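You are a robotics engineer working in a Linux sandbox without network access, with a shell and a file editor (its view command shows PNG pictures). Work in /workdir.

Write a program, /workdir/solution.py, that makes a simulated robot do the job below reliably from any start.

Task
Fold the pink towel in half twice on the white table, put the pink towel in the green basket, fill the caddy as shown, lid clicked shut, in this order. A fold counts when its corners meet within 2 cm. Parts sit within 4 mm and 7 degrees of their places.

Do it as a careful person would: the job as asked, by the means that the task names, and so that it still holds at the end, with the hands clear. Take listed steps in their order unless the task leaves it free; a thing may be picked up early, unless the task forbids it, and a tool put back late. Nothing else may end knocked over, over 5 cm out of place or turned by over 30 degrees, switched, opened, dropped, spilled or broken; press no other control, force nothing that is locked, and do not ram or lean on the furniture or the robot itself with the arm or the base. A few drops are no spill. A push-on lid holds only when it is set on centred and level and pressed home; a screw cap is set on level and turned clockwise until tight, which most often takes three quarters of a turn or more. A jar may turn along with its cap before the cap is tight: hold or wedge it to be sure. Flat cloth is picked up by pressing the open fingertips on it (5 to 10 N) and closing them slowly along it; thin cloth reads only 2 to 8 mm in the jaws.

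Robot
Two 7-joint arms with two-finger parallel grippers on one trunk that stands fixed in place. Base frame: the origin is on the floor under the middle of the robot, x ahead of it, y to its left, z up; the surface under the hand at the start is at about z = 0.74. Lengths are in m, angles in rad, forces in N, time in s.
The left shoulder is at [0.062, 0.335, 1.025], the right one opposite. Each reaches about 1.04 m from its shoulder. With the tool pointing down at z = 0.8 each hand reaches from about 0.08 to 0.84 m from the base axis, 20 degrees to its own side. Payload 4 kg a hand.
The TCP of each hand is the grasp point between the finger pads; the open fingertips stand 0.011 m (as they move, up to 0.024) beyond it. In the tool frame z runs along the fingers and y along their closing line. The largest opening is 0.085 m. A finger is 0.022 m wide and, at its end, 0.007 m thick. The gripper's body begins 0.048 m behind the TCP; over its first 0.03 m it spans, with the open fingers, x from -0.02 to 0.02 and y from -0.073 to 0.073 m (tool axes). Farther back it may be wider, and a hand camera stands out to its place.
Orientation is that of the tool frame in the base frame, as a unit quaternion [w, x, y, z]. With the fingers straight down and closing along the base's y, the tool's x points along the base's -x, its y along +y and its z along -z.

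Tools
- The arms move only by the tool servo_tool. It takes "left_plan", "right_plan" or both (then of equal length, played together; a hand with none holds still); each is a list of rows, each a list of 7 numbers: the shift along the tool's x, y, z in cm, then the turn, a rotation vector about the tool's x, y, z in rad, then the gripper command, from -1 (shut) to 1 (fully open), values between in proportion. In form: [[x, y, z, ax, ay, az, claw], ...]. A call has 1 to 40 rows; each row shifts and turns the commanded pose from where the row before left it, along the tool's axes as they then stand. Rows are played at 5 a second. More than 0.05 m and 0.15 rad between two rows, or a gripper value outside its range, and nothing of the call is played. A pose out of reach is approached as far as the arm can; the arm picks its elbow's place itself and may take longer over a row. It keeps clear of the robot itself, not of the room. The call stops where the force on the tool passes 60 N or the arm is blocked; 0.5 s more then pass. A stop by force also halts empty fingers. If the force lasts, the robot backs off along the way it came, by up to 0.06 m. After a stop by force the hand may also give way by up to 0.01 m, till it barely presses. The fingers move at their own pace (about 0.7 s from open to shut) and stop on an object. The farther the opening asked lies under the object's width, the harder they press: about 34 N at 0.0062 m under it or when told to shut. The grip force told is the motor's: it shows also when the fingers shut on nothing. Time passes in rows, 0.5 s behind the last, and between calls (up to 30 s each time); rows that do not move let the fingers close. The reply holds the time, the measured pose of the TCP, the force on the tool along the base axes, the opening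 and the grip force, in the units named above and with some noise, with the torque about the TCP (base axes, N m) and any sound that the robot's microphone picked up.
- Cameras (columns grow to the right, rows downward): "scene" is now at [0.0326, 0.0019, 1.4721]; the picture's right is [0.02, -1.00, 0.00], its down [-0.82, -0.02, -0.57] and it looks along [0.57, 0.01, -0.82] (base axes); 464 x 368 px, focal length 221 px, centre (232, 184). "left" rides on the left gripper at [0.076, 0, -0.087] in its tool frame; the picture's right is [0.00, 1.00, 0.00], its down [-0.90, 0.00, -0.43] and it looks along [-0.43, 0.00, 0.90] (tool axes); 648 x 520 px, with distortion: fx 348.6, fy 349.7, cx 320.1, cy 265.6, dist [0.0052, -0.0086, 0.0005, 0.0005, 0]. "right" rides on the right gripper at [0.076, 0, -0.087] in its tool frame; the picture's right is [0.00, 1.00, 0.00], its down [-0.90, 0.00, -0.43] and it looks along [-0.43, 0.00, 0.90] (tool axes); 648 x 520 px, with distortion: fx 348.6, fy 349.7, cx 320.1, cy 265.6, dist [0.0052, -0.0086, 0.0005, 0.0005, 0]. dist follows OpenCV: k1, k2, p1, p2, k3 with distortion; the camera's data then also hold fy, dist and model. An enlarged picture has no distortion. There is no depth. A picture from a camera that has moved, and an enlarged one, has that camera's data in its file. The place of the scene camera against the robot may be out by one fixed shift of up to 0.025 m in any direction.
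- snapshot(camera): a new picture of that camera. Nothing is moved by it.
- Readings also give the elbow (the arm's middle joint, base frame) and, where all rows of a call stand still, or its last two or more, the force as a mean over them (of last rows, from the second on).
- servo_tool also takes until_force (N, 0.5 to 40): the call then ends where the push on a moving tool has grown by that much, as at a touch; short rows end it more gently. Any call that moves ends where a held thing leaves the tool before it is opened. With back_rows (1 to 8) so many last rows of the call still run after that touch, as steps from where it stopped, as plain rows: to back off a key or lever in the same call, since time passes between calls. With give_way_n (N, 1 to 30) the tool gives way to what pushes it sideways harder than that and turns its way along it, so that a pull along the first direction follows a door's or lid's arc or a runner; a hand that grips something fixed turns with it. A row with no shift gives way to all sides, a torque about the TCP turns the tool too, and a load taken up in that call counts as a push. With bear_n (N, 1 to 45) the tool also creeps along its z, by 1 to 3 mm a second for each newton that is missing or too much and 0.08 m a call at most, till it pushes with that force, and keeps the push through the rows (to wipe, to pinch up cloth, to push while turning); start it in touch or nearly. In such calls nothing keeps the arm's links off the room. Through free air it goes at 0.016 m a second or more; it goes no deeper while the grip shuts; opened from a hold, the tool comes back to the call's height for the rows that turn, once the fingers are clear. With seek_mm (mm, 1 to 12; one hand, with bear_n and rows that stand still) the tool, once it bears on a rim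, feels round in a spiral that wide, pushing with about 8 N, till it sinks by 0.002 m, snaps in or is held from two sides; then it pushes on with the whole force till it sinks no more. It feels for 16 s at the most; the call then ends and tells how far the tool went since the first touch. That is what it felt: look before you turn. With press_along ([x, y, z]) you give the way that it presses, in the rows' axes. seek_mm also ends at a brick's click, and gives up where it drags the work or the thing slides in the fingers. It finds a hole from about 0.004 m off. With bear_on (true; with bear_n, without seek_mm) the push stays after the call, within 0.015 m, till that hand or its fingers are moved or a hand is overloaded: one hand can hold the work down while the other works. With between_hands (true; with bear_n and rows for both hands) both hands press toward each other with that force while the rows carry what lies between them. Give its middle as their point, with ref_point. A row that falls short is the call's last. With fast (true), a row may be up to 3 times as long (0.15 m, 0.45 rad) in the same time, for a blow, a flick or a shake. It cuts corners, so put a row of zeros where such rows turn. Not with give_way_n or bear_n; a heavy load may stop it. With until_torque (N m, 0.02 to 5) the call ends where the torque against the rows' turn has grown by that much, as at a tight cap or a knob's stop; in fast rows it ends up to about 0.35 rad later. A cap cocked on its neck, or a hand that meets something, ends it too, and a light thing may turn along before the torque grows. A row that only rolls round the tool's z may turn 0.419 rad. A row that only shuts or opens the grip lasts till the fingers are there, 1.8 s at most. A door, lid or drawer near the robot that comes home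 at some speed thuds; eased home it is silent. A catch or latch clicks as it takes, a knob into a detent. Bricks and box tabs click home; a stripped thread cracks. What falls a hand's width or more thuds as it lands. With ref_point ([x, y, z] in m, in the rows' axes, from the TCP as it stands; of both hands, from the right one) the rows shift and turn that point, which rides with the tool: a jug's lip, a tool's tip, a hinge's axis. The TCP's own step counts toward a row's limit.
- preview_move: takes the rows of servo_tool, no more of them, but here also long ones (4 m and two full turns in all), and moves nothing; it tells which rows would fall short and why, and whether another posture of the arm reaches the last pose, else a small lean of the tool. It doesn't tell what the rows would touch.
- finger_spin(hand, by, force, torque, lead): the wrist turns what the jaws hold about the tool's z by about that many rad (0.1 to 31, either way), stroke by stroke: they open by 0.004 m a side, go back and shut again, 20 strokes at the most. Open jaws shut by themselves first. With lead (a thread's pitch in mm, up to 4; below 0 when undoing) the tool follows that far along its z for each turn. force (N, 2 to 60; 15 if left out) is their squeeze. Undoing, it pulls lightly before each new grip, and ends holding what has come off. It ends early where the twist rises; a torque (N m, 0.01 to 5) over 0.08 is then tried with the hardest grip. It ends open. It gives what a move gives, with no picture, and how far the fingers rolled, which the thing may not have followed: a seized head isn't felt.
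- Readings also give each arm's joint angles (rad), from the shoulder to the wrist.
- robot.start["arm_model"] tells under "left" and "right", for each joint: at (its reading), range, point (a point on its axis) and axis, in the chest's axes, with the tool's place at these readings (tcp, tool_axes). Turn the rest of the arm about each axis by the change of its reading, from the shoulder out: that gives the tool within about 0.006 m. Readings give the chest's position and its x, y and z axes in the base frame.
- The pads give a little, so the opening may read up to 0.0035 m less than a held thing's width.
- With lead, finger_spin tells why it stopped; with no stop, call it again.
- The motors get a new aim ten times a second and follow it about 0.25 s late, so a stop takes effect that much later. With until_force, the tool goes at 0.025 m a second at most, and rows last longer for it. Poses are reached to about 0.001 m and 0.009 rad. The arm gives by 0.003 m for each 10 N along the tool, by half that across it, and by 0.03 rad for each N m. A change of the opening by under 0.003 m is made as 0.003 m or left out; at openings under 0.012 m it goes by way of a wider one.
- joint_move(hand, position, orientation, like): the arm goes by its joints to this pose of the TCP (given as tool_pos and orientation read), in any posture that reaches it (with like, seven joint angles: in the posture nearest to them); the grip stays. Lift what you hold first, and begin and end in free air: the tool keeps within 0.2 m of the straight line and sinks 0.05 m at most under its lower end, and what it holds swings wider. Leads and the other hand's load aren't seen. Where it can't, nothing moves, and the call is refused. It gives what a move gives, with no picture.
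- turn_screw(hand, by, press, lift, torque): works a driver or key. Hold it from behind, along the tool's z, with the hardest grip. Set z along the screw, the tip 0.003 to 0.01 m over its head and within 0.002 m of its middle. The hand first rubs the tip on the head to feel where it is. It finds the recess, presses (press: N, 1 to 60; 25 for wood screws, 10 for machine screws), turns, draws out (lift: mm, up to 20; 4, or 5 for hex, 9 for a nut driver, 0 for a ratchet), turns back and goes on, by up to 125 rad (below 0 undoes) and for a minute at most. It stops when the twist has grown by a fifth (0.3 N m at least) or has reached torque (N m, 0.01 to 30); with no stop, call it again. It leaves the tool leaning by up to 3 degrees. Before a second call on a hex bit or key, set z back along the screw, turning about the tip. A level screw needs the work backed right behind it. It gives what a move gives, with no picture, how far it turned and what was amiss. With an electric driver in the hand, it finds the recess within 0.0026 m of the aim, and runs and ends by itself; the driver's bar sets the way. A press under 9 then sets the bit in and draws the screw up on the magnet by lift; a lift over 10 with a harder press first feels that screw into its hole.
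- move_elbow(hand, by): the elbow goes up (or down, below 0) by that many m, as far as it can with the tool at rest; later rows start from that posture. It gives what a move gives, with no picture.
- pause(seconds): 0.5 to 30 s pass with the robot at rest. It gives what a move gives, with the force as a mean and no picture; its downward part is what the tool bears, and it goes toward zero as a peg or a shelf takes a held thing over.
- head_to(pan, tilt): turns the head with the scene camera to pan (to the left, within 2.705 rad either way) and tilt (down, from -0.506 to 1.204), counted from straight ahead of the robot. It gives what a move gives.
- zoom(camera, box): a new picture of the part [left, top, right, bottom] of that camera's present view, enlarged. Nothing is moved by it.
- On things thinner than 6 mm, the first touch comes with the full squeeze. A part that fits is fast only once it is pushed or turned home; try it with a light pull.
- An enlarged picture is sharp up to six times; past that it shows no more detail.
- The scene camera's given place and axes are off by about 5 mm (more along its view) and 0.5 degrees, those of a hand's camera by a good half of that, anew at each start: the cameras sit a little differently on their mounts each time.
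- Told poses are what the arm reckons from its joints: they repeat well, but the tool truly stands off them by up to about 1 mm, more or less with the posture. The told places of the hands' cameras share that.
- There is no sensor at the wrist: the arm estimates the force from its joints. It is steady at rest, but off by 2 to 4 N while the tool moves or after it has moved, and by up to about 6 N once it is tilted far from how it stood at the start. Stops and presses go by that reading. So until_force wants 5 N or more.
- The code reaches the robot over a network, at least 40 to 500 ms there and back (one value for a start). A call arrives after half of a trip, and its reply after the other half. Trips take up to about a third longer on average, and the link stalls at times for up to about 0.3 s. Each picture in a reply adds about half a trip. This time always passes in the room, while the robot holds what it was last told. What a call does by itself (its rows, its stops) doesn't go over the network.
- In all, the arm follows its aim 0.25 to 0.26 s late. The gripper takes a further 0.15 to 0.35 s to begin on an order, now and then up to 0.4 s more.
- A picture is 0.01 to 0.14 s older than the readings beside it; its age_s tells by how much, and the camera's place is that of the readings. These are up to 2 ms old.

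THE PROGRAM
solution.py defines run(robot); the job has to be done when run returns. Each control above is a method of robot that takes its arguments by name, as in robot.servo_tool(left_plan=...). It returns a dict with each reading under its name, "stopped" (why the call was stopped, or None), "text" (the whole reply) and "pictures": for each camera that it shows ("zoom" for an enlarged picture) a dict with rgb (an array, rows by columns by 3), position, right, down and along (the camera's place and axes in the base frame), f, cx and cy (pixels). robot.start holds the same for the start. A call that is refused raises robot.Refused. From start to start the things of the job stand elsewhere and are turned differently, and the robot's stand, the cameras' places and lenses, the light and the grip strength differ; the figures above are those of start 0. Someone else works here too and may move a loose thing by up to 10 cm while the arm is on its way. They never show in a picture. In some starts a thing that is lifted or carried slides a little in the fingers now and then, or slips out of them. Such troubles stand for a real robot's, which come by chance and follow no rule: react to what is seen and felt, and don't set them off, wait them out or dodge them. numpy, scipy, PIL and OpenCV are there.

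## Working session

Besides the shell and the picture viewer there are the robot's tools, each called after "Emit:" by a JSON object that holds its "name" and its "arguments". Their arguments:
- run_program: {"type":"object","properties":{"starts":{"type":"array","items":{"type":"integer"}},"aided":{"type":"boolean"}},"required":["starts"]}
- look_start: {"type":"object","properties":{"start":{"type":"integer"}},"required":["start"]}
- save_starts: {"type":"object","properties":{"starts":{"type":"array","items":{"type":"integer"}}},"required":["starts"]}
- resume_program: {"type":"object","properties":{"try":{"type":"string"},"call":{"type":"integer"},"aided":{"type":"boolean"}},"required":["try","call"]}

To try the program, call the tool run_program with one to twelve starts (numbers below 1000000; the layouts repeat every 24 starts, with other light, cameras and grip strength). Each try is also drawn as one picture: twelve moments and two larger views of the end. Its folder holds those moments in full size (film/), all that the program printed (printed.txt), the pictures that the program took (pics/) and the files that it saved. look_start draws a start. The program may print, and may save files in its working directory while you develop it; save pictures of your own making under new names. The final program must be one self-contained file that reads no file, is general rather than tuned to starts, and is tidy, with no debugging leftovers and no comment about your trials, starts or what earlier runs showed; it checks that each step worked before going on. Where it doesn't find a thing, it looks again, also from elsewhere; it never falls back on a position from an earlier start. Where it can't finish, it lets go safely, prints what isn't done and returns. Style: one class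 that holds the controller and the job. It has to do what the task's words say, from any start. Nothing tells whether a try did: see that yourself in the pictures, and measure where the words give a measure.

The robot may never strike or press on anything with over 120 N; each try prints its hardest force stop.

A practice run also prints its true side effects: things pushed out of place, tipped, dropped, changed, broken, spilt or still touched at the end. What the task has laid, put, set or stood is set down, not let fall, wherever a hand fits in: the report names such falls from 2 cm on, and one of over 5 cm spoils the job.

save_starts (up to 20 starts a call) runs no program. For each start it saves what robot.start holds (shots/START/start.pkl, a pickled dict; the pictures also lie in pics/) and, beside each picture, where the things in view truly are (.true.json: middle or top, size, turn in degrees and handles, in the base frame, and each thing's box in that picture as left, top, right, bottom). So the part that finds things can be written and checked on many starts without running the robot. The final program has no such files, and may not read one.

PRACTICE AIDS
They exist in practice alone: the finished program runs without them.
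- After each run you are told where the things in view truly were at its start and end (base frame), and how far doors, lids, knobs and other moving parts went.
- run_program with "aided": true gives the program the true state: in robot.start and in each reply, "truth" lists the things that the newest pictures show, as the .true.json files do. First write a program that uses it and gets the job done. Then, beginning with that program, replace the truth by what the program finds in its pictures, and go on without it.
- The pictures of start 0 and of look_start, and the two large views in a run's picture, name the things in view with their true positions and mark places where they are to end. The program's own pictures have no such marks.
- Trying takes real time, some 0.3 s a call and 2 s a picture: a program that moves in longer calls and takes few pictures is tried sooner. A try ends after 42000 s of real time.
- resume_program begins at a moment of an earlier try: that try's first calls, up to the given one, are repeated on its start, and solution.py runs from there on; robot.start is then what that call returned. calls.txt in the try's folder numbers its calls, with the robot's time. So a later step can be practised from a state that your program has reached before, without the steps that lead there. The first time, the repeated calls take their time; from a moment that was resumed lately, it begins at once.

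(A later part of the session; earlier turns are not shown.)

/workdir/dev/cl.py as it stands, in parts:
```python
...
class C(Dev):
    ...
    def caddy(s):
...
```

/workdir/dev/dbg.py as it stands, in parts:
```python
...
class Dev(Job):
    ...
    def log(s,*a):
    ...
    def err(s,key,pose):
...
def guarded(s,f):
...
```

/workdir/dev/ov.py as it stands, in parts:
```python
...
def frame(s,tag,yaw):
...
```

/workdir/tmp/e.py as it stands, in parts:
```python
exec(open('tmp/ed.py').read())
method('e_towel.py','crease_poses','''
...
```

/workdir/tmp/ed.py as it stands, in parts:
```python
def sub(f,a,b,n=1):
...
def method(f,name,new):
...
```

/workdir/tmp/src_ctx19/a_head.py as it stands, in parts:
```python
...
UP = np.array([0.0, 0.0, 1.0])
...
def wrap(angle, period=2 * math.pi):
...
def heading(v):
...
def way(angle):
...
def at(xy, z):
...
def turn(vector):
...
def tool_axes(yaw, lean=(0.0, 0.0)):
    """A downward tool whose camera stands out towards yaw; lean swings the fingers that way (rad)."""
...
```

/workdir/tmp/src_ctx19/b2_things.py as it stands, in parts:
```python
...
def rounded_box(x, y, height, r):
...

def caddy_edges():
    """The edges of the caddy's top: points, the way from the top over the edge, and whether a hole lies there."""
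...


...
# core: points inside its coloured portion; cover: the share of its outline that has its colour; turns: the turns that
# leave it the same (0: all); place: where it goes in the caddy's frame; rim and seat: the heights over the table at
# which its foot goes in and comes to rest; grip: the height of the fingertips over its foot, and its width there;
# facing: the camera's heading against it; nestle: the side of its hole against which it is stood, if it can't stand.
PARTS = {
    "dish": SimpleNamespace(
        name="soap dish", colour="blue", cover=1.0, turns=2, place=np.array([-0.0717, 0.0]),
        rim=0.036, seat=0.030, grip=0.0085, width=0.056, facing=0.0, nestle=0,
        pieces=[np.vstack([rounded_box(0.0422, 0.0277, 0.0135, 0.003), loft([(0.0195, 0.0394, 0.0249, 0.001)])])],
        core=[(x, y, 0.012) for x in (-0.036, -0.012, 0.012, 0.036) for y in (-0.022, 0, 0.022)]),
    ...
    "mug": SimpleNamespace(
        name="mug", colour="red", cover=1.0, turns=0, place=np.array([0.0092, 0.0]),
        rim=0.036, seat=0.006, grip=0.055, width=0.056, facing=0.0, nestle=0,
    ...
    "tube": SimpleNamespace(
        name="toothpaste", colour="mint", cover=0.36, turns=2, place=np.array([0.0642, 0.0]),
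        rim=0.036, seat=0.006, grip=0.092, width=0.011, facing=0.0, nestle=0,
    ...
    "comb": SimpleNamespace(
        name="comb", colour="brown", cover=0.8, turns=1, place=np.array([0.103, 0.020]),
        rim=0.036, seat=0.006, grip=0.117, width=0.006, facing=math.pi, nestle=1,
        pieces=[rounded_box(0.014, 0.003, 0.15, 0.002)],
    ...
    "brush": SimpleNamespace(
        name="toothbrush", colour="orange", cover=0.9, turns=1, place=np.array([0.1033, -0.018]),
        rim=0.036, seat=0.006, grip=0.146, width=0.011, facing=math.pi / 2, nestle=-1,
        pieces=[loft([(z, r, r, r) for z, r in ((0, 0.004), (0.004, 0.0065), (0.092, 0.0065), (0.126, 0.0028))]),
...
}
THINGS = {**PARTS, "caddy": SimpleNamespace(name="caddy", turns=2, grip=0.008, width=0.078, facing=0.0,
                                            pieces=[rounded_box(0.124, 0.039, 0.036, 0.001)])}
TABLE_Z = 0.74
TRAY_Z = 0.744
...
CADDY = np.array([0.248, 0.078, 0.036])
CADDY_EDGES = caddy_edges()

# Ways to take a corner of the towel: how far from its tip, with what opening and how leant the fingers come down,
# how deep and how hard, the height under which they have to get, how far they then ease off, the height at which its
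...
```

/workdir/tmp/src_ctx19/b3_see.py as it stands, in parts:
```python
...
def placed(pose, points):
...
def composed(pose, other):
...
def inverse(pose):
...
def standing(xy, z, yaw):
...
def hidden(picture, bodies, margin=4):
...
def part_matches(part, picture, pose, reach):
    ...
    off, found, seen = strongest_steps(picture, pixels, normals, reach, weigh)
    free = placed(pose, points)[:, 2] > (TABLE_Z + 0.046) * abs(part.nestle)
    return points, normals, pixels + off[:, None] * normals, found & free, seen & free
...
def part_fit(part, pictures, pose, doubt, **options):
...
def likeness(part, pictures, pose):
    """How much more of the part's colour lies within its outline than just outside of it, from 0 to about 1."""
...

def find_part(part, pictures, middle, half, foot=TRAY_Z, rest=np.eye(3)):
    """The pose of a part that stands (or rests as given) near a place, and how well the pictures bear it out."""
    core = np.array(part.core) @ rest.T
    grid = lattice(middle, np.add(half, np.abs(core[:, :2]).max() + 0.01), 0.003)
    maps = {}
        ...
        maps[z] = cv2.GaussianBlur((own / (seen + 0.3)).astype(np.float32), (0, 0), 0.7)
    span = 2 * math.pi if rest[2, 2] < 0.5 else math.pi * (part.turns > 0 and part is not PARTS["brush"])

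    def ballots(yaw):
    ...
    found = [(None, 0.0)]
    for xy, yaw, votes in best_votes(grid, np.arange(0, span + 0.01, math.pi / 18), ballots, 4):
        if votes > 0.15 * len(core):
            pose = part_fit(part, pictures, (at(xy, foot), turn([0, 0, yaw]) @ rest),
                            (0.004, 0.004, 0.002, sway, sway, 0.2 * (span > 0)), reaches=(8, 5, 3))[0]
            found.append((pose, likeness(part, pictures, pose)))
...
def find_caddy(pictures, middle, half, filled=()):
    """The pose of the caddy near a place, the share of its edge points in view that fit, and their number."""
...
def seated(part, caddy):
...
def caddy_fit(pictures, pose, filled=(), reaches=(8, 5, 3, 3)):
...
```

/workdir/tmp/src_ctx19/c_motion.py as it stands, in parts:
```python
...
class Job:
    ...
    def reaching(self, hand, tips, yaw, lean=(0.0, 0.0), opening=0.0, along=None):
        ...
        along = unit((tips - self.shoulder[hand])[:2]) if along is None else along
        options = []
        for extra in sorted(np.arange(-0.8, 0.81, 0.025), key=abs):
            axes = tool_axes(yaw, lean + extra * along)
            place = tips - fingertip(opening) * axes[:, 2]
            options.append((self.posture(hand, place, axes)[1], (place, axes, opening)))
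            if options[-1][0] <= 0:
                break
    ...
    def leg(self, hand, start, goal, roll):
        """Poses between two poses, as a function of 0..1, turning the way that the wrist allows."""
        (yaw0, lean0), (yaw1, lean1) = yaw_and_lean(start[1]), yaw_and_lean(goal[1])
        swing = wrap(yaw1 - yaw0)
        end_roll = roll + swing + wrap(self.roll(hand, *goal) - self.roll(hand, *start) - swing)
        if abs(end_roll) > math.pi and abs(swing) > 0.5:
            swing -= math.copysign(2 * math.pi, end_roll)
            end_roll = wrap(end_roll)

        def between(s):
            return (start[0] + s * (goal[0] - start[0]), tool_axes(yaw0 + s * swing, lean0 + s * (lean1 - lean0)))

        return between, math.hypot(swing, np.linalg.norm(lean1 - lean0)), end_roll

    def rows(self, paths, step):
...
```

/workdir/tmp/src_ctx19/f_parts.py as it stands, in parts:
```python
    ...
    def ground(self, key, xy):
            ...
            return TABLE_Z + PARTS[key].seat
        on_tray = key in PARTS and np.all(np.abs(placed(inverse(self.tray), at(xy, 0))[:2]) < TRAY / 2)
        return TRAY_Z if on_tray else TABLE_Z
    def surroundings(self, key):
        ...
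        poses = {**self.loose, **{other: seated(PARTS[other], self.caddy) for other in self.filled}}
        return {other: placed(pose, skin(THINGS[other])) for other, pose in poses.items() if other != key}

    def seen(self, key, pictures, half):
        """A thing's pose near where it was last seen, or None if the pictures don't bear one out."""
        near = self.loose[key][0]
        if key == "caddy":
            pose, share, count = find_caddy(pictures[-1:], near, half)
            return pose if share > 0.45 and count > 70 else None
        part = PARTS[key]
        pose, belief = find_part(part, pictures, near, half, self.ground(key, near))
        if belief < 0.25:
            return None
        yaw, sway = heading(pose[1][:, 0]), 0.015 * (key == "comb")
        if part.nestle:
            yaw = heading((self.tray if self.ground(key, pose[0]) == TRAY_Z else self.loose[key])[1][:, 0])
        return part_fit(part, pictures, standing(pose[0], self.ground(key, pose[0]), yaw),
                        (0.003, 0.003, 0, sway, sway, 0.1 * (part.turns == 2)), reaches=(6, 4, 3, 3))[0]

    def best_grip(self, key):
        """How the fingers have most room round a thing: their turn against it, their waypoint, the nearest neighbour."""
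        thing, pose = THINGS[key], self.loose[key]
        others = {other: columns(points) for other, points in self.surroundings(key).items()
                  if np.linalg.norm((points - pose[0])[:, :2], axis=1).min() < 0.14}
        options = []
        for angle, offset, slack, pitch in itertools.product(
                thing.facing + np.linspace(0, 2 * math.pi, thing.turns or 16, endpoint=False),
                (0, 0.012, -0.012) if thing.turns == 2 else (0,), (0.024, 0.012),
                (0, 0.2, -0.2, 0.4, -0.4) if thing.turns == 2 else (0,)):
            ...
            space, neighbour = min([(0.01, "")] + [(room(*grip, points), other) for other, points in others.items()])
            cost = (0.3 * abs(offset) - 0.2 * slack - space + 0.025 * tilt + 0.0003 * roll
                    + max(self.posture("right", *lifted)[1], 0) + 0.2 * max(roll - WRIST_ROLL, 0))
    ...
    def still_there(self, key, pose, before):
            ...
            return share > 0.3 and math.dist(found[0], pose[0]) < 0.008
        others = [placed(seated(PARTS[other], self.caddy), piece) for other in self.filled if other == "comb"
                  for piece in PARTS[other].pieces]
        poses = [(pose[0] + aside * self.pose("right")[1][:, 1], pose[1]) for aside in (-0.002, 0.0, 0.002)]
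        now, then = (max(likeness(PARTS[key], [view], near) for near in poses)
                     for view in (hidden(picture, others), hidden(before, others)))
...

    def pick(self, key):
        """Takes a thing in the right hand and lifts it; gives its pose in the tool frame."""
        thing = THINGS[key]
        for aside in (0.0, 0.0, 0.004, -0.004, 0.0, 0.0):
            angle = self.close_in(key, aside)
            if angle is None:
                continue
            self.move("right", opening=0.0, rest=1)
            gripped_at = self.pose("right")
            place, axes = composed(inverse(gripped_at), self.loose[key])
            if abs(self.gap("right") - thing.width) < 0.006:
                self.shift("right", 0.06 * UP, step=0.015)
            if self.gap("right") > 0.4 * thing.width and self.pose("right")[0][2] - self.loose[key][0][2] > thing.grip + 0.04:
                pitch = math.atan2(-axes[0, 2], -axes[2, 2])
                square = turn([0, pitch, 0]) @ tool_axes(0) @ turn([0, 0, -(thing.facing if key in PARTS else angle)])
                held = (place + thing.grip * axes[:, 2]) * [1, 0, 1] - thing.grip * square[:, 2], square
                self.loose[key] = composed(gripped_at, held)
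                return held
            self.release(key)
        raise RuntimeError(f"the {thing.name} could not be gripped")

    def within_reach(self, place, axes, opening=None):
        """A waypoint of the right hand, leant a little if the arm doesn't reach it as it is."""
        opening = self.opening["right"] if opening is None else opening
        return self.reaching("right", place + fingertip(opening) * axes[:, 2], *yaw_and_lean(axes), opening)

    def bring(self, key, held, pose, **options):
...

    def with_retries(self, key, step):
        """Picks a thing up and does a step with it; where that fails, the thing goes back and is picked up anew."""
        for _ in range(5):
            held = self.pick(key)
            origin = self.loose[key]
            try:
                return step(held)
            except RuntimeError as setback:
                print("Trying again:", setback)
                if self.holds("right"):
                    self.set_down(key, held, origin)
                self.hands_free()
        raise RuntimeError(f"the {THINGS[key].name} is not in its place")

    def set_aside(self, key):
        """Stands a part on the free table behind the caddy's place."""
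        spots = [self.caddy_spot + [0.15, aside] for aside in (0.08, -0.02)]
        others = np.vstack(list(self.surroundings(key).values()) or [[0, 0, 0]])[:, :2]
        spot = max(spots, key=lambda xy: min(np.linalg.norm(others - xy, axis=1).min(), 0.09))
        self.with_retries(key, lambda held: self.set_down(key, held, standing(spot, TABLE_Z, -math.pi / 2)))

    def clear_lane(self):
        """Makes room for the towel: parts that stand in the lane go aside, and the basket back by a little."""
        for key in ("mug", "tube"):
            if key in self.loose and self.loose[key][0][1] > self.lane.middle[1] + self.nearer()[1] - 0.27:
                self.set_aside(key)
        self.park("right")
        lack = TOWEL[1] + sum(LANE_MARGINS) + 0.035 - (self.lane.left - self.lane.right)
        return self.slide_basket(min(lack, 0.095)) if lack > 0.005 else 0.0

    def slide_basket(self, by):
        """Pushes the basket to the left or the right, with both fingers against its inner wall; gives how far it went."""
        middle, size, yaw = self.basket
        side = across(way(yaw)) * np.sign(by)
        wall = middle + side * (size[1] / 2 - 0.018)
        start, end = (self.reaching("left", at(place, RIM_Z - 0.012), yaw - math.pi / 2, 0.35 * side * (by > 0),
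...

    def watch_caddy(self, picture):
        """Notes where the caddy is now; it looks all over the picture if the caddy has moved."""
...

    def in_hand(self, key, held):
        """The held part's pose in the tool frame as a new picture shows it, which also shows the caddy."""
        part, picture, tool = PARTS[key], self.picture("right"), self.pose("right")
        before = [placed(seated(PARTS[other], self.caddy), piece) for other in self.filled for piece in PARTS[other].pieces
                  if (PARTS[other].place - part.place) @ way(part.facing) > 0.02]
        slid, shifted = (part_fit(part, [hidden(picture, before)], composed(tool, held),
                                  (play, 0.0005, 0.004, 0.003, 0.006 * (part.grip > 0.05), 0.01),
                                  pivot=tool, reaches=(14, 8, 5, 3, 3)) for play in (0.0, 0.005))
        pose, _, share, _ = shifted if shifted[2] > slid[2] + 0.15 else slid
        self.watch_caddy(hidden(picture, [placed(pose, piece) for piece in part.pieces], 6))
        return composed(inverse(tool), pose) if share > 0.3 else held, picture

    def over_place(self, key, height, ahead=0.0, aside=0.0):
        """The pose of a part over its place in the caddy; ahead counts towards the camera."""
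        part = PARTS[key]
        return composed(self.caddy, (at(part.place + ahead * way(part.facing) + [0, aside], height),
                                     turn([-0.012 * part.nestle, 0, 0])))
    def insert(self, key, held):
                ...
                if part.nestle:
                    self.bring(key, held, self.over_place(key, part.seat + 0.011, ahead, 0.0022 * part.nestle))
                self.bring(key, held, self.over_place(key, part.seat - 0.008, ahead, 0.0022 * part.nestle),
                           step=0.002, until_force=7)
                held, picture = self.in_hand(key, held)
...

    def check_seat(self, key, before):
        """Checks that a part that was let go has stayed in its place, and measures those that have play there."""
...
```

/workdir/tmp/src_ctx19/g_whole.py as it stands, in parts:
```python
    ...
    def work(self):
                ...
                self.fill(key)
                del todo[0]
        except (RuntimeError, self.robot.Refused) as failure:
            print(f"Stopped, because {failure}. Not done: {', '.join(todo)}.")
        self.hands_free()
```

View /workdir/tmp/m.png

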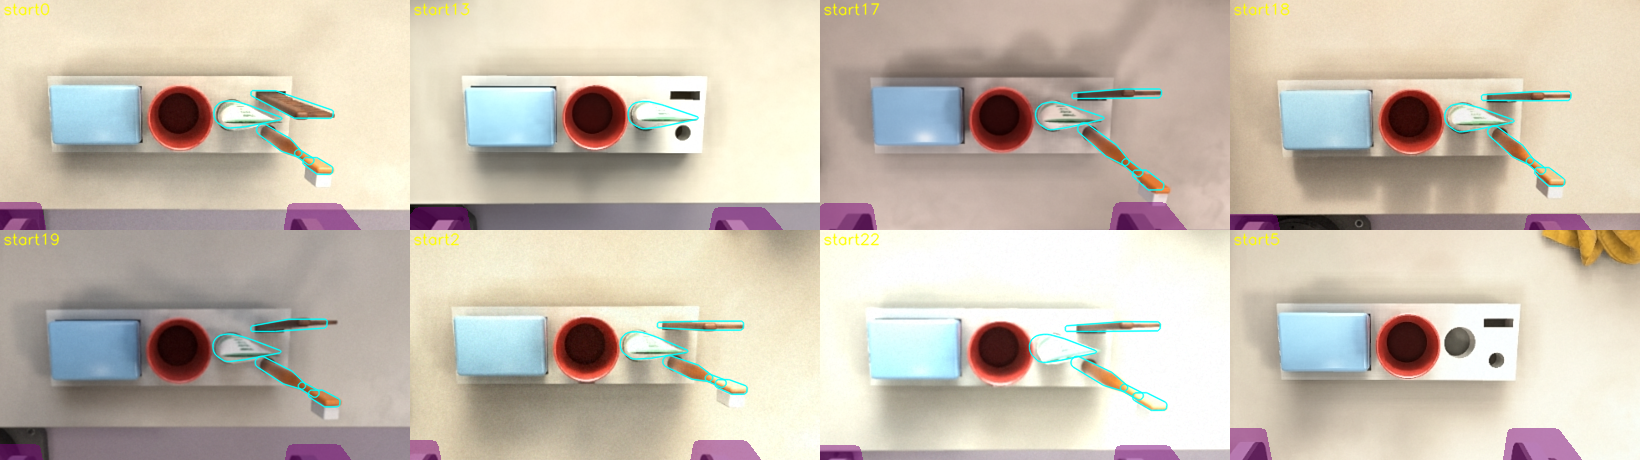

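```bash
cd /workdir; cat tmp/ed.py; cat > tmp/e1.py <<'E'
exec(open('tmp/ed.py').read())
B2,B3,CM,FP,GW='src/b2_things.py','src/b3_see.py','src/c_motion.py','src/f_parts.py','src/g_whole.py'
s=open(B2).read()
s=s.replace(", nestle=0,",", nestle=None,").replace("nestle=1,","nestle=(0.0015, -0.025),").replace("nestle=-1,","nestle=(-0.0032, -0.018),")
for a,b in (('cover=1.0, turns=2,','cover=1.0, turns=2, sweep=math.pi,'),('turns=0,','turns=0, sweep=0.0,'),('cover=0.36, turns=2,','cover=0.36, turns=2, sweep=math.pi,'),
            ('cover=0.8, turns=1,','cover=0.8, turns=1, sweep=math.pi,'),('cover=0.9, turns=1,','cover=0.9, turns=1, sweep=0.0,')): 
    assert a in s; s=s.replace(a,b)
open(B2,'w').write(s)
sub(B2,"""# leave it the same (0: all); place: where it goes in the caddy's frame; rim and seat: the heights over the table at
# which its foot goes in and comes to rest; grip: the height of the fingertips over its foot, and its width there;
# facing: the camera's heading against it; nestle: the side of its hole against which it is stood, if it can't stand.
""","""# leave it the same (0: all); sweep: the range of yaws in which it is looked for; place: where it goes in the caddy's
# frame; rim and seat: the heights over the table at which its foot goes in and comes to rest; grip: the height of the
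# fingertips over its foot, and its width there; facing: the camera's heading against it; nestle: if it would keel over
# in its hole, the shift along the caddy's y and the turn about its x with which it is stood against the hole's side.
""")
sub(B2,'''def caddy_edges():''','''def toppled(part, radius, width):
    """A part that lies on its side, as a thing of its own; upright is the part's pose in that thing's frame."""
    upright = np.array([-0.055, 0, radius]), np.array([[0.0, 0, 1], [1, 0, 0], [0, 1, 0]])
    pieces = [piece @ upright[1].T + upright[0] for piece in (np.array(part.core), *part.pieces)]
    return SimpleNamespace(**{**vars(part), "core": pieces[0], "pieces": pieces[1:], "upright": upright, "turns": 1,
                              "sweep": 2 * math.pi, "grip": radius / 3, "width": width})


def caddy_edges():''')
sub(B2,'''THINGS = {**PARTS, "caddy": SimpleNamespace(name="caddy", turns=2, grip=0.008, width=0.078, facing=0.0,
                                            pieces=[rounded_box(0.124, 0.039, 0.036, 0.001)])}''',
'''LYING = {"lying mug": toppled(PARTS["mug"], 0.026, 0.054), "lying tube": toppled(PARTS["tube"], 0.013, 0.034)}
THINGS = {**PARTS, **LYING, "caddy": SimpleNamespace(name="caddy", turns=2, grip=0.008, width=0.078, facing=0.0,
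                                                     pieces=[rounded_box(0.124, 0.039, 0.036, 0.001)])}''')
sub(B3,"(TABLE_Z + 0.046) * abs(part.nestle)","(TABLE_Z + 0.046) * bool(part.nestle)")
sub(B3,'''def find_part(part, pictures, middle, half, foot=TRAY_Z, rest=np.eye(3)):
    """The pose of a part that stands (or rests as given) near a place, and how well the pictures bear it out."""
    core = np.array(part.core) @ rest.T
''','''def find_part(part, pictures, middle, half, foot=TRAY_Z):
    """The pose of a part near a place, and how well the pictures bear it out."""
    core = np.array(part.core)
''')
sub(B3,'''    span = 2 * math.pi if rest[2, 2] < 0.5 else math.pi * (part.turns > 0 and part is not PARTS["brush"])
''','')
sub(B3,"np.arange(0, span + 0.01, math.pi / 18)","np.arange(0, part.sweep + 0.01, math.pi / 18)")
sub(B3,'''(at(xy, foot), turn([0, 0, yaw]) @ rest),
                            (0.004, 0.004, 0.002, sway, sway, 0.2 * (span > 0)), reaches=(8, 5, 3))[0]''','''standing(xy, foot, yaw),
                            (0.004, 0.004, 0.002, sway, sway, 0.2 * (part.sweep > 0)), reaches=(8, 5, 3))[0]''')
sub(CM,'''        """Poses between two poses, as a function of 0..1, turning the way that the wrist allows."""''',
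'''        """Poses between two poses, as a function of 0..1, turning the way that the wrist allows.

        The lean turns along with the yaw where that changes it less, so that a held thing stays level.
        """''')
sub(CM,'''        def between(s):
            return (start[0] + s * (goal[0] - start[0]), tool_axes(yaw0 + s * swing, lean0 + s * (lean1 - lean0)))

        return between, math.hypot(swing, np.linalg.norm(lean1 - lean0)), end_roll
''','''        riding, change = min(((angle, lean1 @ turn([0, 0, angle])[:2, :2] - lean0) for angle in (0.0, swing)),
                             key=lambda option: np.linalg.norm(option[1]))

        def between(s):
            lean = turn([0, 0, s * riding])[:2, :2] @ (lean0 + s * change)
            return start[0] + s * (goal[0] - start[0]), tool_axes(yaw0 + s * swing, lean)

        return between, math.hypot(swing, np.linalg.norm(change)), end_roll
''')
sub(CM,'''            end_roll = wrap(end_roll)

        riding''','''            end_roll = wrap(end_roll)
        riding''')
sub(FP,'on_tray = key in PARTS and','on_tray = key != "caddy" and')
method(FP,'seen','''    def seen(self, key, pictures, half):
        """A thing's pose near where it was last seen, or None if the pictures don't bear one out."""
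        part, near = THINGS[key], self.loose[key][0]
        if key == "caddy":
            pose, share, count = find_caddy(pictures[-1:], near, half)
            return pose if share > 0.45 and count > 70 else None
        if part.nestle and self.ground(key, near) == TABLE_Z + part.seat:
            return self.leaning(key, pictures)
        pose, belief = find_part(part, pictures, near, half, self.ground(key, near))
        if belief < 0.25:
            return None
        yaw, sway = heading((self.tray if part.nestle else pose)[1][:, 0]), 0.015 * (key == "comb")
        return part_fit(part, pictures, standing(pose[0], self.ground(key, pose[0]), yaw),
                        (0.003, 0.003, 0, sway, sway, 0.1 * (part.sweep > 0 and not part.nestle)), reaches=(6, 4, 3, 3))[0]

    def leaning(self, key, pictures):
        """The pose of the comb or the toothbrush, which may lean in its hole, or None if it isn't there."""
        part, goal = PARTS[key], seated(PARTS[key], self.caddy)
        rim = goal[0] + (part.rim - part.seat) * UP, goal[1]
        fits = [part_fit(part, pictures, composed(goal, (at([0, 0.03 * lean], 0), turn([lean, 0, 0]))),
                         (0.002, 0.002, 0, 0.06, 0.06 * (key == "brush"), 0), pivot=rim, reaches=(12, 8, 5, 3))
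                for lean in (0.0, -0.06, 0.06, 0.12)]
        pose, _, share, _ = max(fits, key=lambda fit: fit[3])
        return pose if share > 0.15 else None
''')
sub(FP,'''        options = []
        for angle, offset, slack, pitch in itertools.product(
                thing.facing + np.linspace(0, 2 * math.pi, thing.turns or 16, endpoint=False),
                (0, 0.012, -0.012) if thing.turns == 2 else (0,), (0.024, 0.012),
                (0, 0.2, -0.2, 0.4, -0.4) if thing.turns == 2 else (0,)):
''','''        flat, options = thing.turns == 2 or key == "comb", []
        pitches = (-0.4, -0.2) if key in LYING else (0, 0.2, -0.2, 0.4, -0.4) if flat else (0,)
        for angle, offset, slack, pitch in itertools.product(
                thing.facing + np.linspace(0, 2 * math.pi, thing.turns or 16, endpoint=False),
                (0, 0.012, -0.012) if flat else (0,), (0.024, 0.012), pitches):
''')
sub(FP,"0.025 * tilt + 0.0003 * roll","0.025 * abs(tilt + pitches[0]) + 0.0003 * roll")
sub(FP,'''        others = [placed(seated(PARTS[other], self.caddy), piece) for other in self.filled if other == "comb"
                  for piece in PARTS[other].pieces]
''','''        others = [placed(seated(PARTS[other], self.caddy), piece) for other in self.filled if PARTS[other].nestle
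                  for piece in PARTS[other].pieces]
''')
sub(FP,"max(likeness(PARTS[key], [view], near)","max(likeness(THINGS[key], [view], near)")
method(FP,'pick','''    def pick(self, key):
        """Takes a thing in the right hand and lifts it; gives its pose in the tool frame."""
        thing = THINGS[key]
        for aside in (0.0, 0.0, 0.004, -0.004):
            angle = self.close_in(key, aside)
            if angle is not None:
                break
        else:
            raise RuntimeError(f"the fingers do not get round the {thing.name}")
        jaws, upward = self.pose("right")[1][:, 1], self.loose[key][1][:, 2]
        if abs(upward @ jaws) > 0.03:
            self.shift("right", -(upward @ jaws) * (thing.grip - 0.025) * jaws, step=0.004)
        self.move("right", opening=0.0, rest=1)
        gripped_at = self.pose("right")
        place, axes = composed(inverse(gripped_at), self.loose[key])
        pitch = math.atan2(-axes[0, 2], -axes[2, 2])
        square = turn([0, pitch, 0]) @ tool_axes(0) @ turn([0, 0, -(thing.facing if key in PARTS else angle)])
        held = (place + thing.grip * axes[:, 2]) * [1, 0, 1] - thing.grip * square[:, 2], square
        if abs(self.gap("right") - thing.width) < 0.006:
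            self.shift("right", 0.06 * composed(gripped_at, held)[1][:, 2], step=0.015)
        if self.gap("right") < 0.4 * thing.width or self.pose("right")[0][2] < gripped_at[0][2] + 0.04:
            self.release(key)
            raise RuntimeError(f"the {thing.name} did not stay between the fingers")
        self.loose[key] = composed(gripped_at, held)
        return held
''')
method(FP,'with_retries','''    def with_retries(self, key, step):
        """Picks a thing up and does a step with it; where that fails, the thing goes back and is picked up anew."""
        for _ in range(6):
            origin = None
            try:
                held = self.pick(key)
                origin = self.loose[key]
                return step(held)
            except RuntimeError as setback:
                print("Trying again:", setback)
                if origin is not None and self.holds("right"):
                    self.set_down(key, held, origin)
                self.hands_free()
                if "lying " + key in LYING:
                    self.stand_up(key, "lying " + key)
        raise RuntimeError(f"the {THINGS[key].name} is not in its place")

    def stand_up(self, key, lying):
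        """Looks whether a part has fallen over; if so, takes it by its flanks and stands it on the free table."""
        near = self.loose[key][0]
        pictures = [self.look("right", near, 0.4, yaw) for yaw in (0.0, -1.2)]
        (_, upright), (pose, belief) = (find_part(THINGS[name], pictures, near, 0.22, self.ground(name, near))
                                        for name in (key, lying))
        if belief < max(upright, 0.25):
            return
        spot = self.caddy_spot + [0.15, 0.08] if self.caddy is None else self.in_lane(0.2, -0.05)
        goal = standing(spot, TABLE_Z, heading(spot - self.shoulder["right"][:2]) + math.pi / 2)
        self.loose[lying] = self.loose[key] = pose
        try:
            self.set_down(key, composed(self.pick(lying), THINGS[lying].upright), goal)
        except RuntimeError as setback:
            print("Trying again:", setback)
            self.hands_free()
        del self.loose[lying]
''')
sub(FP,"for other, pose in poses.items() if other != key}","for other, pose in poses.items()\n                if THINGS[other].name != THINGS[key].name}")
method(FP,'watch_caddy','''    def watch_caddy(self, picture, play):
        """Notes where the caddy is now, if it has moved by more than play; it looks all over the picture if need be."""
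        pose, share, count = caddy_fit([picture], self.caddy, self.filled)
        if share < 0.5:
            pose, share, count = max((pose, share, count), find_caddy([picture], self.caddy[0], 0.12, self.filled),
                                     key=lambda candidate: candidate[1] * candidate[2])
        if share > 0.35 and count >= 20 and math.dist(pose[0][:2], self.caddy[0][:2]) > play:
            self.caddy = self.loose["caddy"] = (at(pose[0], TABLE_Z), pose[1])
''')
method(FP,'in_hand','''    def in_hand(self, key, held):
        """The held part's pose in the tool frame as a new picture shows it, which also shows the caddy.

        A tall part counts as sliding only along the fingers, since the camera sees it too nearly end-on to tell more.
        """
        part, picture, tool = PARTS[key], self.picture("right"), self.pose("right")
        before = [placed(seated(PARTS[other], self.caddy), piece) for other in self.filled for piece in PARTS[other].pieces
                  if (PARTS[other].place - part.place) @ way(part.facing) > 0.02]
        tall = part.grip > 0.05
        fits = [part_fit(part, [hidden(picture, before)], composed(tool, held),
                         (play, 0.0005, 0.004, 0.003, 0.006 * tall, 0.01), pivot=tool, reaches=(14, 8, 5, 3, 3))
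                for play in ((0.0,) if tall else (0.0, 0.005))]
        pose, _, share, _ = fits[-1] if fits[-1][2] > fits[0][2] + 0.15 else fits[0]
        self.watch_caddy(hidden(picture, [placed(pose, piece) for piece in part.pieces], 6), 0.0035 * (key == "brush"))
        return composed(inverse(tool), pose) if share > 0.3 else held, picture
''')
method(FP,'over_place','''    def over_place(self, key, height, ahead=0.0, nestle=None):
        """The pose of a part over its place in the caddy; ahead counts towards the camera."""
        part, (aside, lean) = PARTS[key], nestle or (0.0, 0.0)
        return composed(self.caddy, (at(part.place + ahead * way(part.facing) + [0, aside], height), turn([lean, 0, 0])))
''')
sub(FP,'''self.over_place(key, part.seat + 0.011, ahead, 0.0022 * part.nestle))
                self.bring(key, held, self.over_place(key, part.seat - 0.008, ahead, 0.0022 * part.nestle),
                           step=0.002, until_force=7)''','''self.over_place(key, part.seat + 0.011, ahead, part.nestle), step=0.002)
                self.bring(key, held, self.over_place(key, part.seat - 0.008, ahead, part.nestle), step=0.002, until_force=7)''')
method(FP,'check_seat','''    def stands_straight(self, key):
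        """Whether the comb or the toothbrush leans so little that its middle is in its place; notes it as loose if not."""
        pose = self.leaning(key, [self.look("right", placed(self.caddy, [0.02, -0.02, 0.05]), 0.33, 0.0)])
        if pose is not None and np.linalg.norm(pose[1][:2, 2]) < MOST_LEAN[key]:
            return True
        self.loose[key] = pose or seated(PARTS[key], self.caddy)
        return False

    def check_seat(self, key, before):
        """Checks that a part that was let go has stayed in its place, and measures those that have play there."""
        part = PARTS[key]
        goal = self.loose[key] = seated(part, self.caddy)
        if not (self.stands_straight(key) if part.nestle else self.still_there(key, goal, before)):
            raise RuntimeError(f"the {part.name} does not sit in its place")
        if part.cover == 1:
            pose, _, share, _ = part_fit(part, [self.picture("right")], goal, (0.004, 0.004, 0, 0, 0, 0.1 * part.turns))
            if share > 0.5 and (math.dist(pose[0], goal[0]) > 0.0037 or pose[1][:, 0] @ goal[1][:, 0] < math.cos(0.11)):
                self.loose[key] = pose
                raise RuntimeError(f"the {part.name} sits askew")
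''')
open(FP,'a').write('''
    def straighten(self):
        """Sets the comb and the toothbrush in anew as long as one of them has been jolted by the other's going in."""
        for key in ("comb", "brush") * 2:
            if self.stands_straight(key):
                return
            self.filled.remove(key)
            self.fill(key)
        raise RuntimeError("the comb and the toothbrush do not both stay straight")
''')
sub(B2,"CADDY_EDGES = caddy_edges()\n",'CADDY_EDGES = caddy_edges()\nMOST_LEAN = {"comb": 0.042, "brush": 0.033}\n')
sub(GW,'''                del todo[0]
''','''                del todo[0]
            todo.append("stand the comb and the toothbrush straight")
            self.straighten()
''')
E
python3 tmp/e1.py && dev/build.sh && python3 tmp/names.py; cat > dev/h13.py <<'E'
def run(robot):
    s=Dev(robot); s.log('layout',s.layout)
    def final():
        s.look('right',s.caddy[0]+0.05*UP,0.35,0.0); cad=s.known['wash caddy']; P=standing(cad['centre'],TABLE_Z,wrap(math.radians(cad['yaw'])+math.pi/2,math.pi)-math.pi/2)
        for key in s.filled: s.log('FINAL',key,s.err(key,seated(PARTS[key],P)))
    def drop(key,yaw,height):
        held=s.pick(key); p=s.loose[key][0]
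        spot=placed(s.tray,[-0.04,0.0,0])[:2] if s.layout%2 else s.in_lane(0.15,-0.1)
        goal=(at(spot,TRAY_Z+height),turn([0,0,yaw])@turn([0.6,0,0]) if key=='tube' else turn([0,0,yaw])@turn([0,1.0,0]))
        s.convey(key,held,goal); s.bring(key,held,goal); s.move('right',opening=0.085,rest=3); s.rise('right'); s.loose[key]=standing(spot,TRAY_Z,0)
    def fill():
        s.survey(); s.park('left'); s.caddy_spot=s.caddy_spot
        s.lift_towel(); s.move_caddy()
    def fill():
        s.survey(); s.park('left')
        s.move_caddy(); s.measure_caddy(); s.find_parts(PARTS, s.tray[0][:2], (0.2, 0.26))
        for key in ('dish','soap','lid'): s.fill(key)
        for key in ('mug','tube','comb','brush'): s.fill(key)
        s.straighten(); final()
    guarded(s,fill)
E
sed -n 1,12p runs/026_start1/log.txt | cut -c1-120; tail -1 runs/026_start1/log.txt | cut -c1-100
```

```text
def sub(f,a,b,n=1):
    p='/workdir/src/'+f if '/' not in f else f; s=open(p).read()
    assert s.count(a)>=1,(f,a)
    assert n!=1 or s.count(a)==1,(f,a,s.count(a))
    open(p,'w').write(s.replace(a,b))
def method(f,name,new):
    import re
    p='/workdir/src/'+f if '/' not in f else f; s=open(p).read()
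    m=re.search(r'^( *)def '+name+r'\(',s,re.M); ind=m[1]
    o=s.index('\n',m.end())+1
    e=re.search(r'^ {0,%d}[^ \n]'%len(ind),s[o:],re.M)
    end=o+e.start() if e else len(s)
    tail=s[m.start():end]; trail=tail[len(tail.rstrip('\n')):]
    open(p,'w').write(s[:m.start()]+(new.strip('\n')+trail if new.strip() else '')+s[end:])
undefined set()
unknown attrs set()
unused {'on_plane'} {'work'}
[0 0s r0]  layout 1
[0 0s r0]  survey
[4 18s r30]   TOWEL [0.517 0.057 0.743] [0.428 0.078 0.743] [0.444 -0.128 0.743] [0.584 0.009 0.8] open 0.38 top 0.817
[6 20s r35]   TOWEL [0.517 0.057 0.743] [0.428 0.078 0.743] [0.444 -0.128 0.743] [0.584 0.009 0.8] open 0.38 top 0.817
[8 23s r39]    TOWEL [0.517 0.057 0.743] [0.428 0.078 0.743] [0.444 -0.128 0.743] [0.584 0.009 0.8] open 0.38 top 0.817
[8 23s r39]   find_basket ([0.4762 0.3396] [0.2224 0.2523] -0.06886) (0.479 0.34 0.76)
[10 25s r44]    TOWEL [0.517 0.057 0.743] [0.428 0.078 0.743] [0.444 -0.128 0.743] [0.584 0.009 0.8] open 0.38 top 0.817
[12 30s r55]    TOWEL [0.517 0.057 0.743] [0.428 0.078 0.743] [0.444 -0.128 0.743] [0.584 0.009 0.8] open 0.38 top 0.817
[12 30s r55]   find_parts missing () dish err[-3 -0.9 -3.2] yaw-0 tilt0.0/0; soap err[-1.2 -1.1 1.2] yaw0 tilt0.0/0; lid
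[12 30s r55]   mark_lane 0.2061 -0.2061 0.3649 [0.5149 0.0361]
[14 33s r60]   TOWEL [0.517 0.057 0.743] [0.428 0.078 0.743] [0.444 -0.128 0.743] [0.584 0.009 0.8] open 0.38 top 0.817
[14 33s r60]  clear_lane
[302 532s r1411]  FINAL brush err[-1.2 0.8 0] yaw0 tilt0.0/0
```

```bash
cd /workdir && ls && wc -l src/* dev/*.py && cat dev/h13.py && cat dev/h12.py && cat dev/build.sh
```

```text
__pycache__
dev
pics
runs
shots
solution.py
src
start0
tmp
toy
    76 src/a_head.py
    38 src/b1_view.py
   141 src/b2_things.py
   299 src/b3_see.py
   116 src/b4_cloth.py
   192 src/c_motion.py
    92 src/d_look.py
   424 src/e_towel.py
   375 src/f_parts.py
    37 src/g_whole.py
     2 src/z_run.py
    49 dev/cl.py
    28 dev/cl2.py
    86 dev/dbg.py
    48 dev/dr.py
    16 dev/dr2.py
    32 dev/e1.py
    30 dev/e2.py
    33 dev/e3.py
    63 dev/e4.py
    31 dev/e5.py
    83 dev/e6.py
    27 dev/e7.py
    12 dev/e8.py
    25 dev/e9.py
    76 dev/f1.py
    32 dev/f2.py
    51 dev/flip.py
    24 dev/g1.py
    39 dev/g2.py
    19 dev/h1.py
    23 dev/h10.py
    13 dev/h11.py
    35 dev/h12.py
    20 dev/h13.py
    19 dev/h2.py
    39 dev/h3.py
     8 dev/h4.py
    35 dev/h5.py
    14 dev/h6.py
    36 dev/h7.py
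    42 dev/h8.py
     6 dev/h9.py
    22 dev/k1.py
    52 dev/lib.py
    50 dev/ov.py
    29 dev/rel.py
    10 dev/t1.py
    20 dev/t2.py
     3 dev/t3.py
    20 dev/t4.py
    15 dev/t5.py
    19 dev/t6.py
    19 dev/t7.py
    15 dev/t8.py
    35 dev/t9.py
    70 dev/tw.py
     1 dev/var.py
  3266 total
def run(robot):
    s=Dev(robot); s.log('layout',s.layout)
    def final():
        s.look('right',s.caddy[0]+0.05*UP,0.35,0.0); cad=s.known['wash caddy']; P=standing(cad['centre'],TABLE_Z,wrap(math.radians(cad['yaw'])+math.pi/2,math.pi)-math.pi/2)
        for key in s.filled: s.log('FINAL',key,s.err(key,seated(PARTS[key],P)))
    def drop(key,yaw,height):
        held=s.pick(key); p=s.loose[key][0]
        spot=placed(s.tray,[-0.04,0.0,0])[:2] if s.layout%2 else s.in_lane(0.15,-0.1)
        goal=(at(spot,TRAY_Z+height),turn([0,0,yaw])@turn([0.6,0,0]) if key=='tube' else turn([0,0,yaw])@turn([0,1.0,0]))
        s.convey(key,held,goal); s.bring(key,held,goal); s.move('right',opening=0.085,rest=3); s.rise('right'); s.loose[key]=standing(spot,TRAY_Z,0)
    def fill():
        s.survey(); s.park('left'); s.caddy_spot=s.caddy_spot
        s.lift_towel(); s.move_caddy()
    def fill():
        s.survey(); s.park('left')
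        s.move_caddy(); s.measure_caddy(); s.find_parts(PARTS, s.tray[0][:2], (0.2, 0.26))
        for key in ('dish','soap','lid'): s.fill(key)
        for key in ('mug','tube','comb','brush'): s.fill(key)
        s.straighten(); final()
    guarded(s,fill)
def run(robot):
    s=Dev(robot); s.log('layout',s.layout)
    rect,check,again,lift,towel=s.rectangle,s.check_corners,s.hang_anew,s.lift_towel,s.fold_and_stow
    def rect2(middle,shape):
        r=None
        try: r=rect(middle,shape)
        finally:
            if shape is OPEN: name_flat(s); s.log('## parity',s.ids[0])
            elif shape is HALVED: report(s,'fold1')
            else: pairs(s,'fold2',False)
        rect_err(s,r,'rect'); return r
    def check2(c,limit):
        try: c=check(c,limit)
        finally:
            if c.tip[1]>s.lane.left: pairs(s,'basket',False)
        peek(s,at(c.tip+0.008*c.inward,0.755),heading(-c.inward),0.7,0.2,0.35)
        return c
    def timed(f):
        def g(*a,**k):
            if time.time()-s.t0>LIMIT: raise SystemError('enough')
            return f(*a,**k)
        return g
    def towel2():
        try: towel()
        except SystemError: s.log('## towel given up')
    fill=s.fill
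    def fill2(key):
        if time.time()-s.t0>LIMIT+3300: raise SystemError('enough')
        fill(key)
    s.rectangle=rect2; s.check_corners=check2; s.hang_anew=timed(again); s.lift_towel=timed(lift); s.fold_and_stow=towel2; s.fill=fill2
    guarded(s,s.work)
    if s.caddy is not None:
        s.look('right',s.caddy[0]+0.05*UP,0.35,0.0)
        for key in s.filled: s.log('FINAL',key,s.err(key,seated(PARTS[key],s.caddy)))
LIMIT=5400
#!/bin/bash
cd /workdir; if [ $# -gt 0 ]; then (cat src/[a-y]*_*.py dev/dbg.py; echo "TAG='$(date +%s)'"; cat "$@") > solution.py; else cat src/*.py > solution.py; fi; python3 -m py_compile solution.py
```

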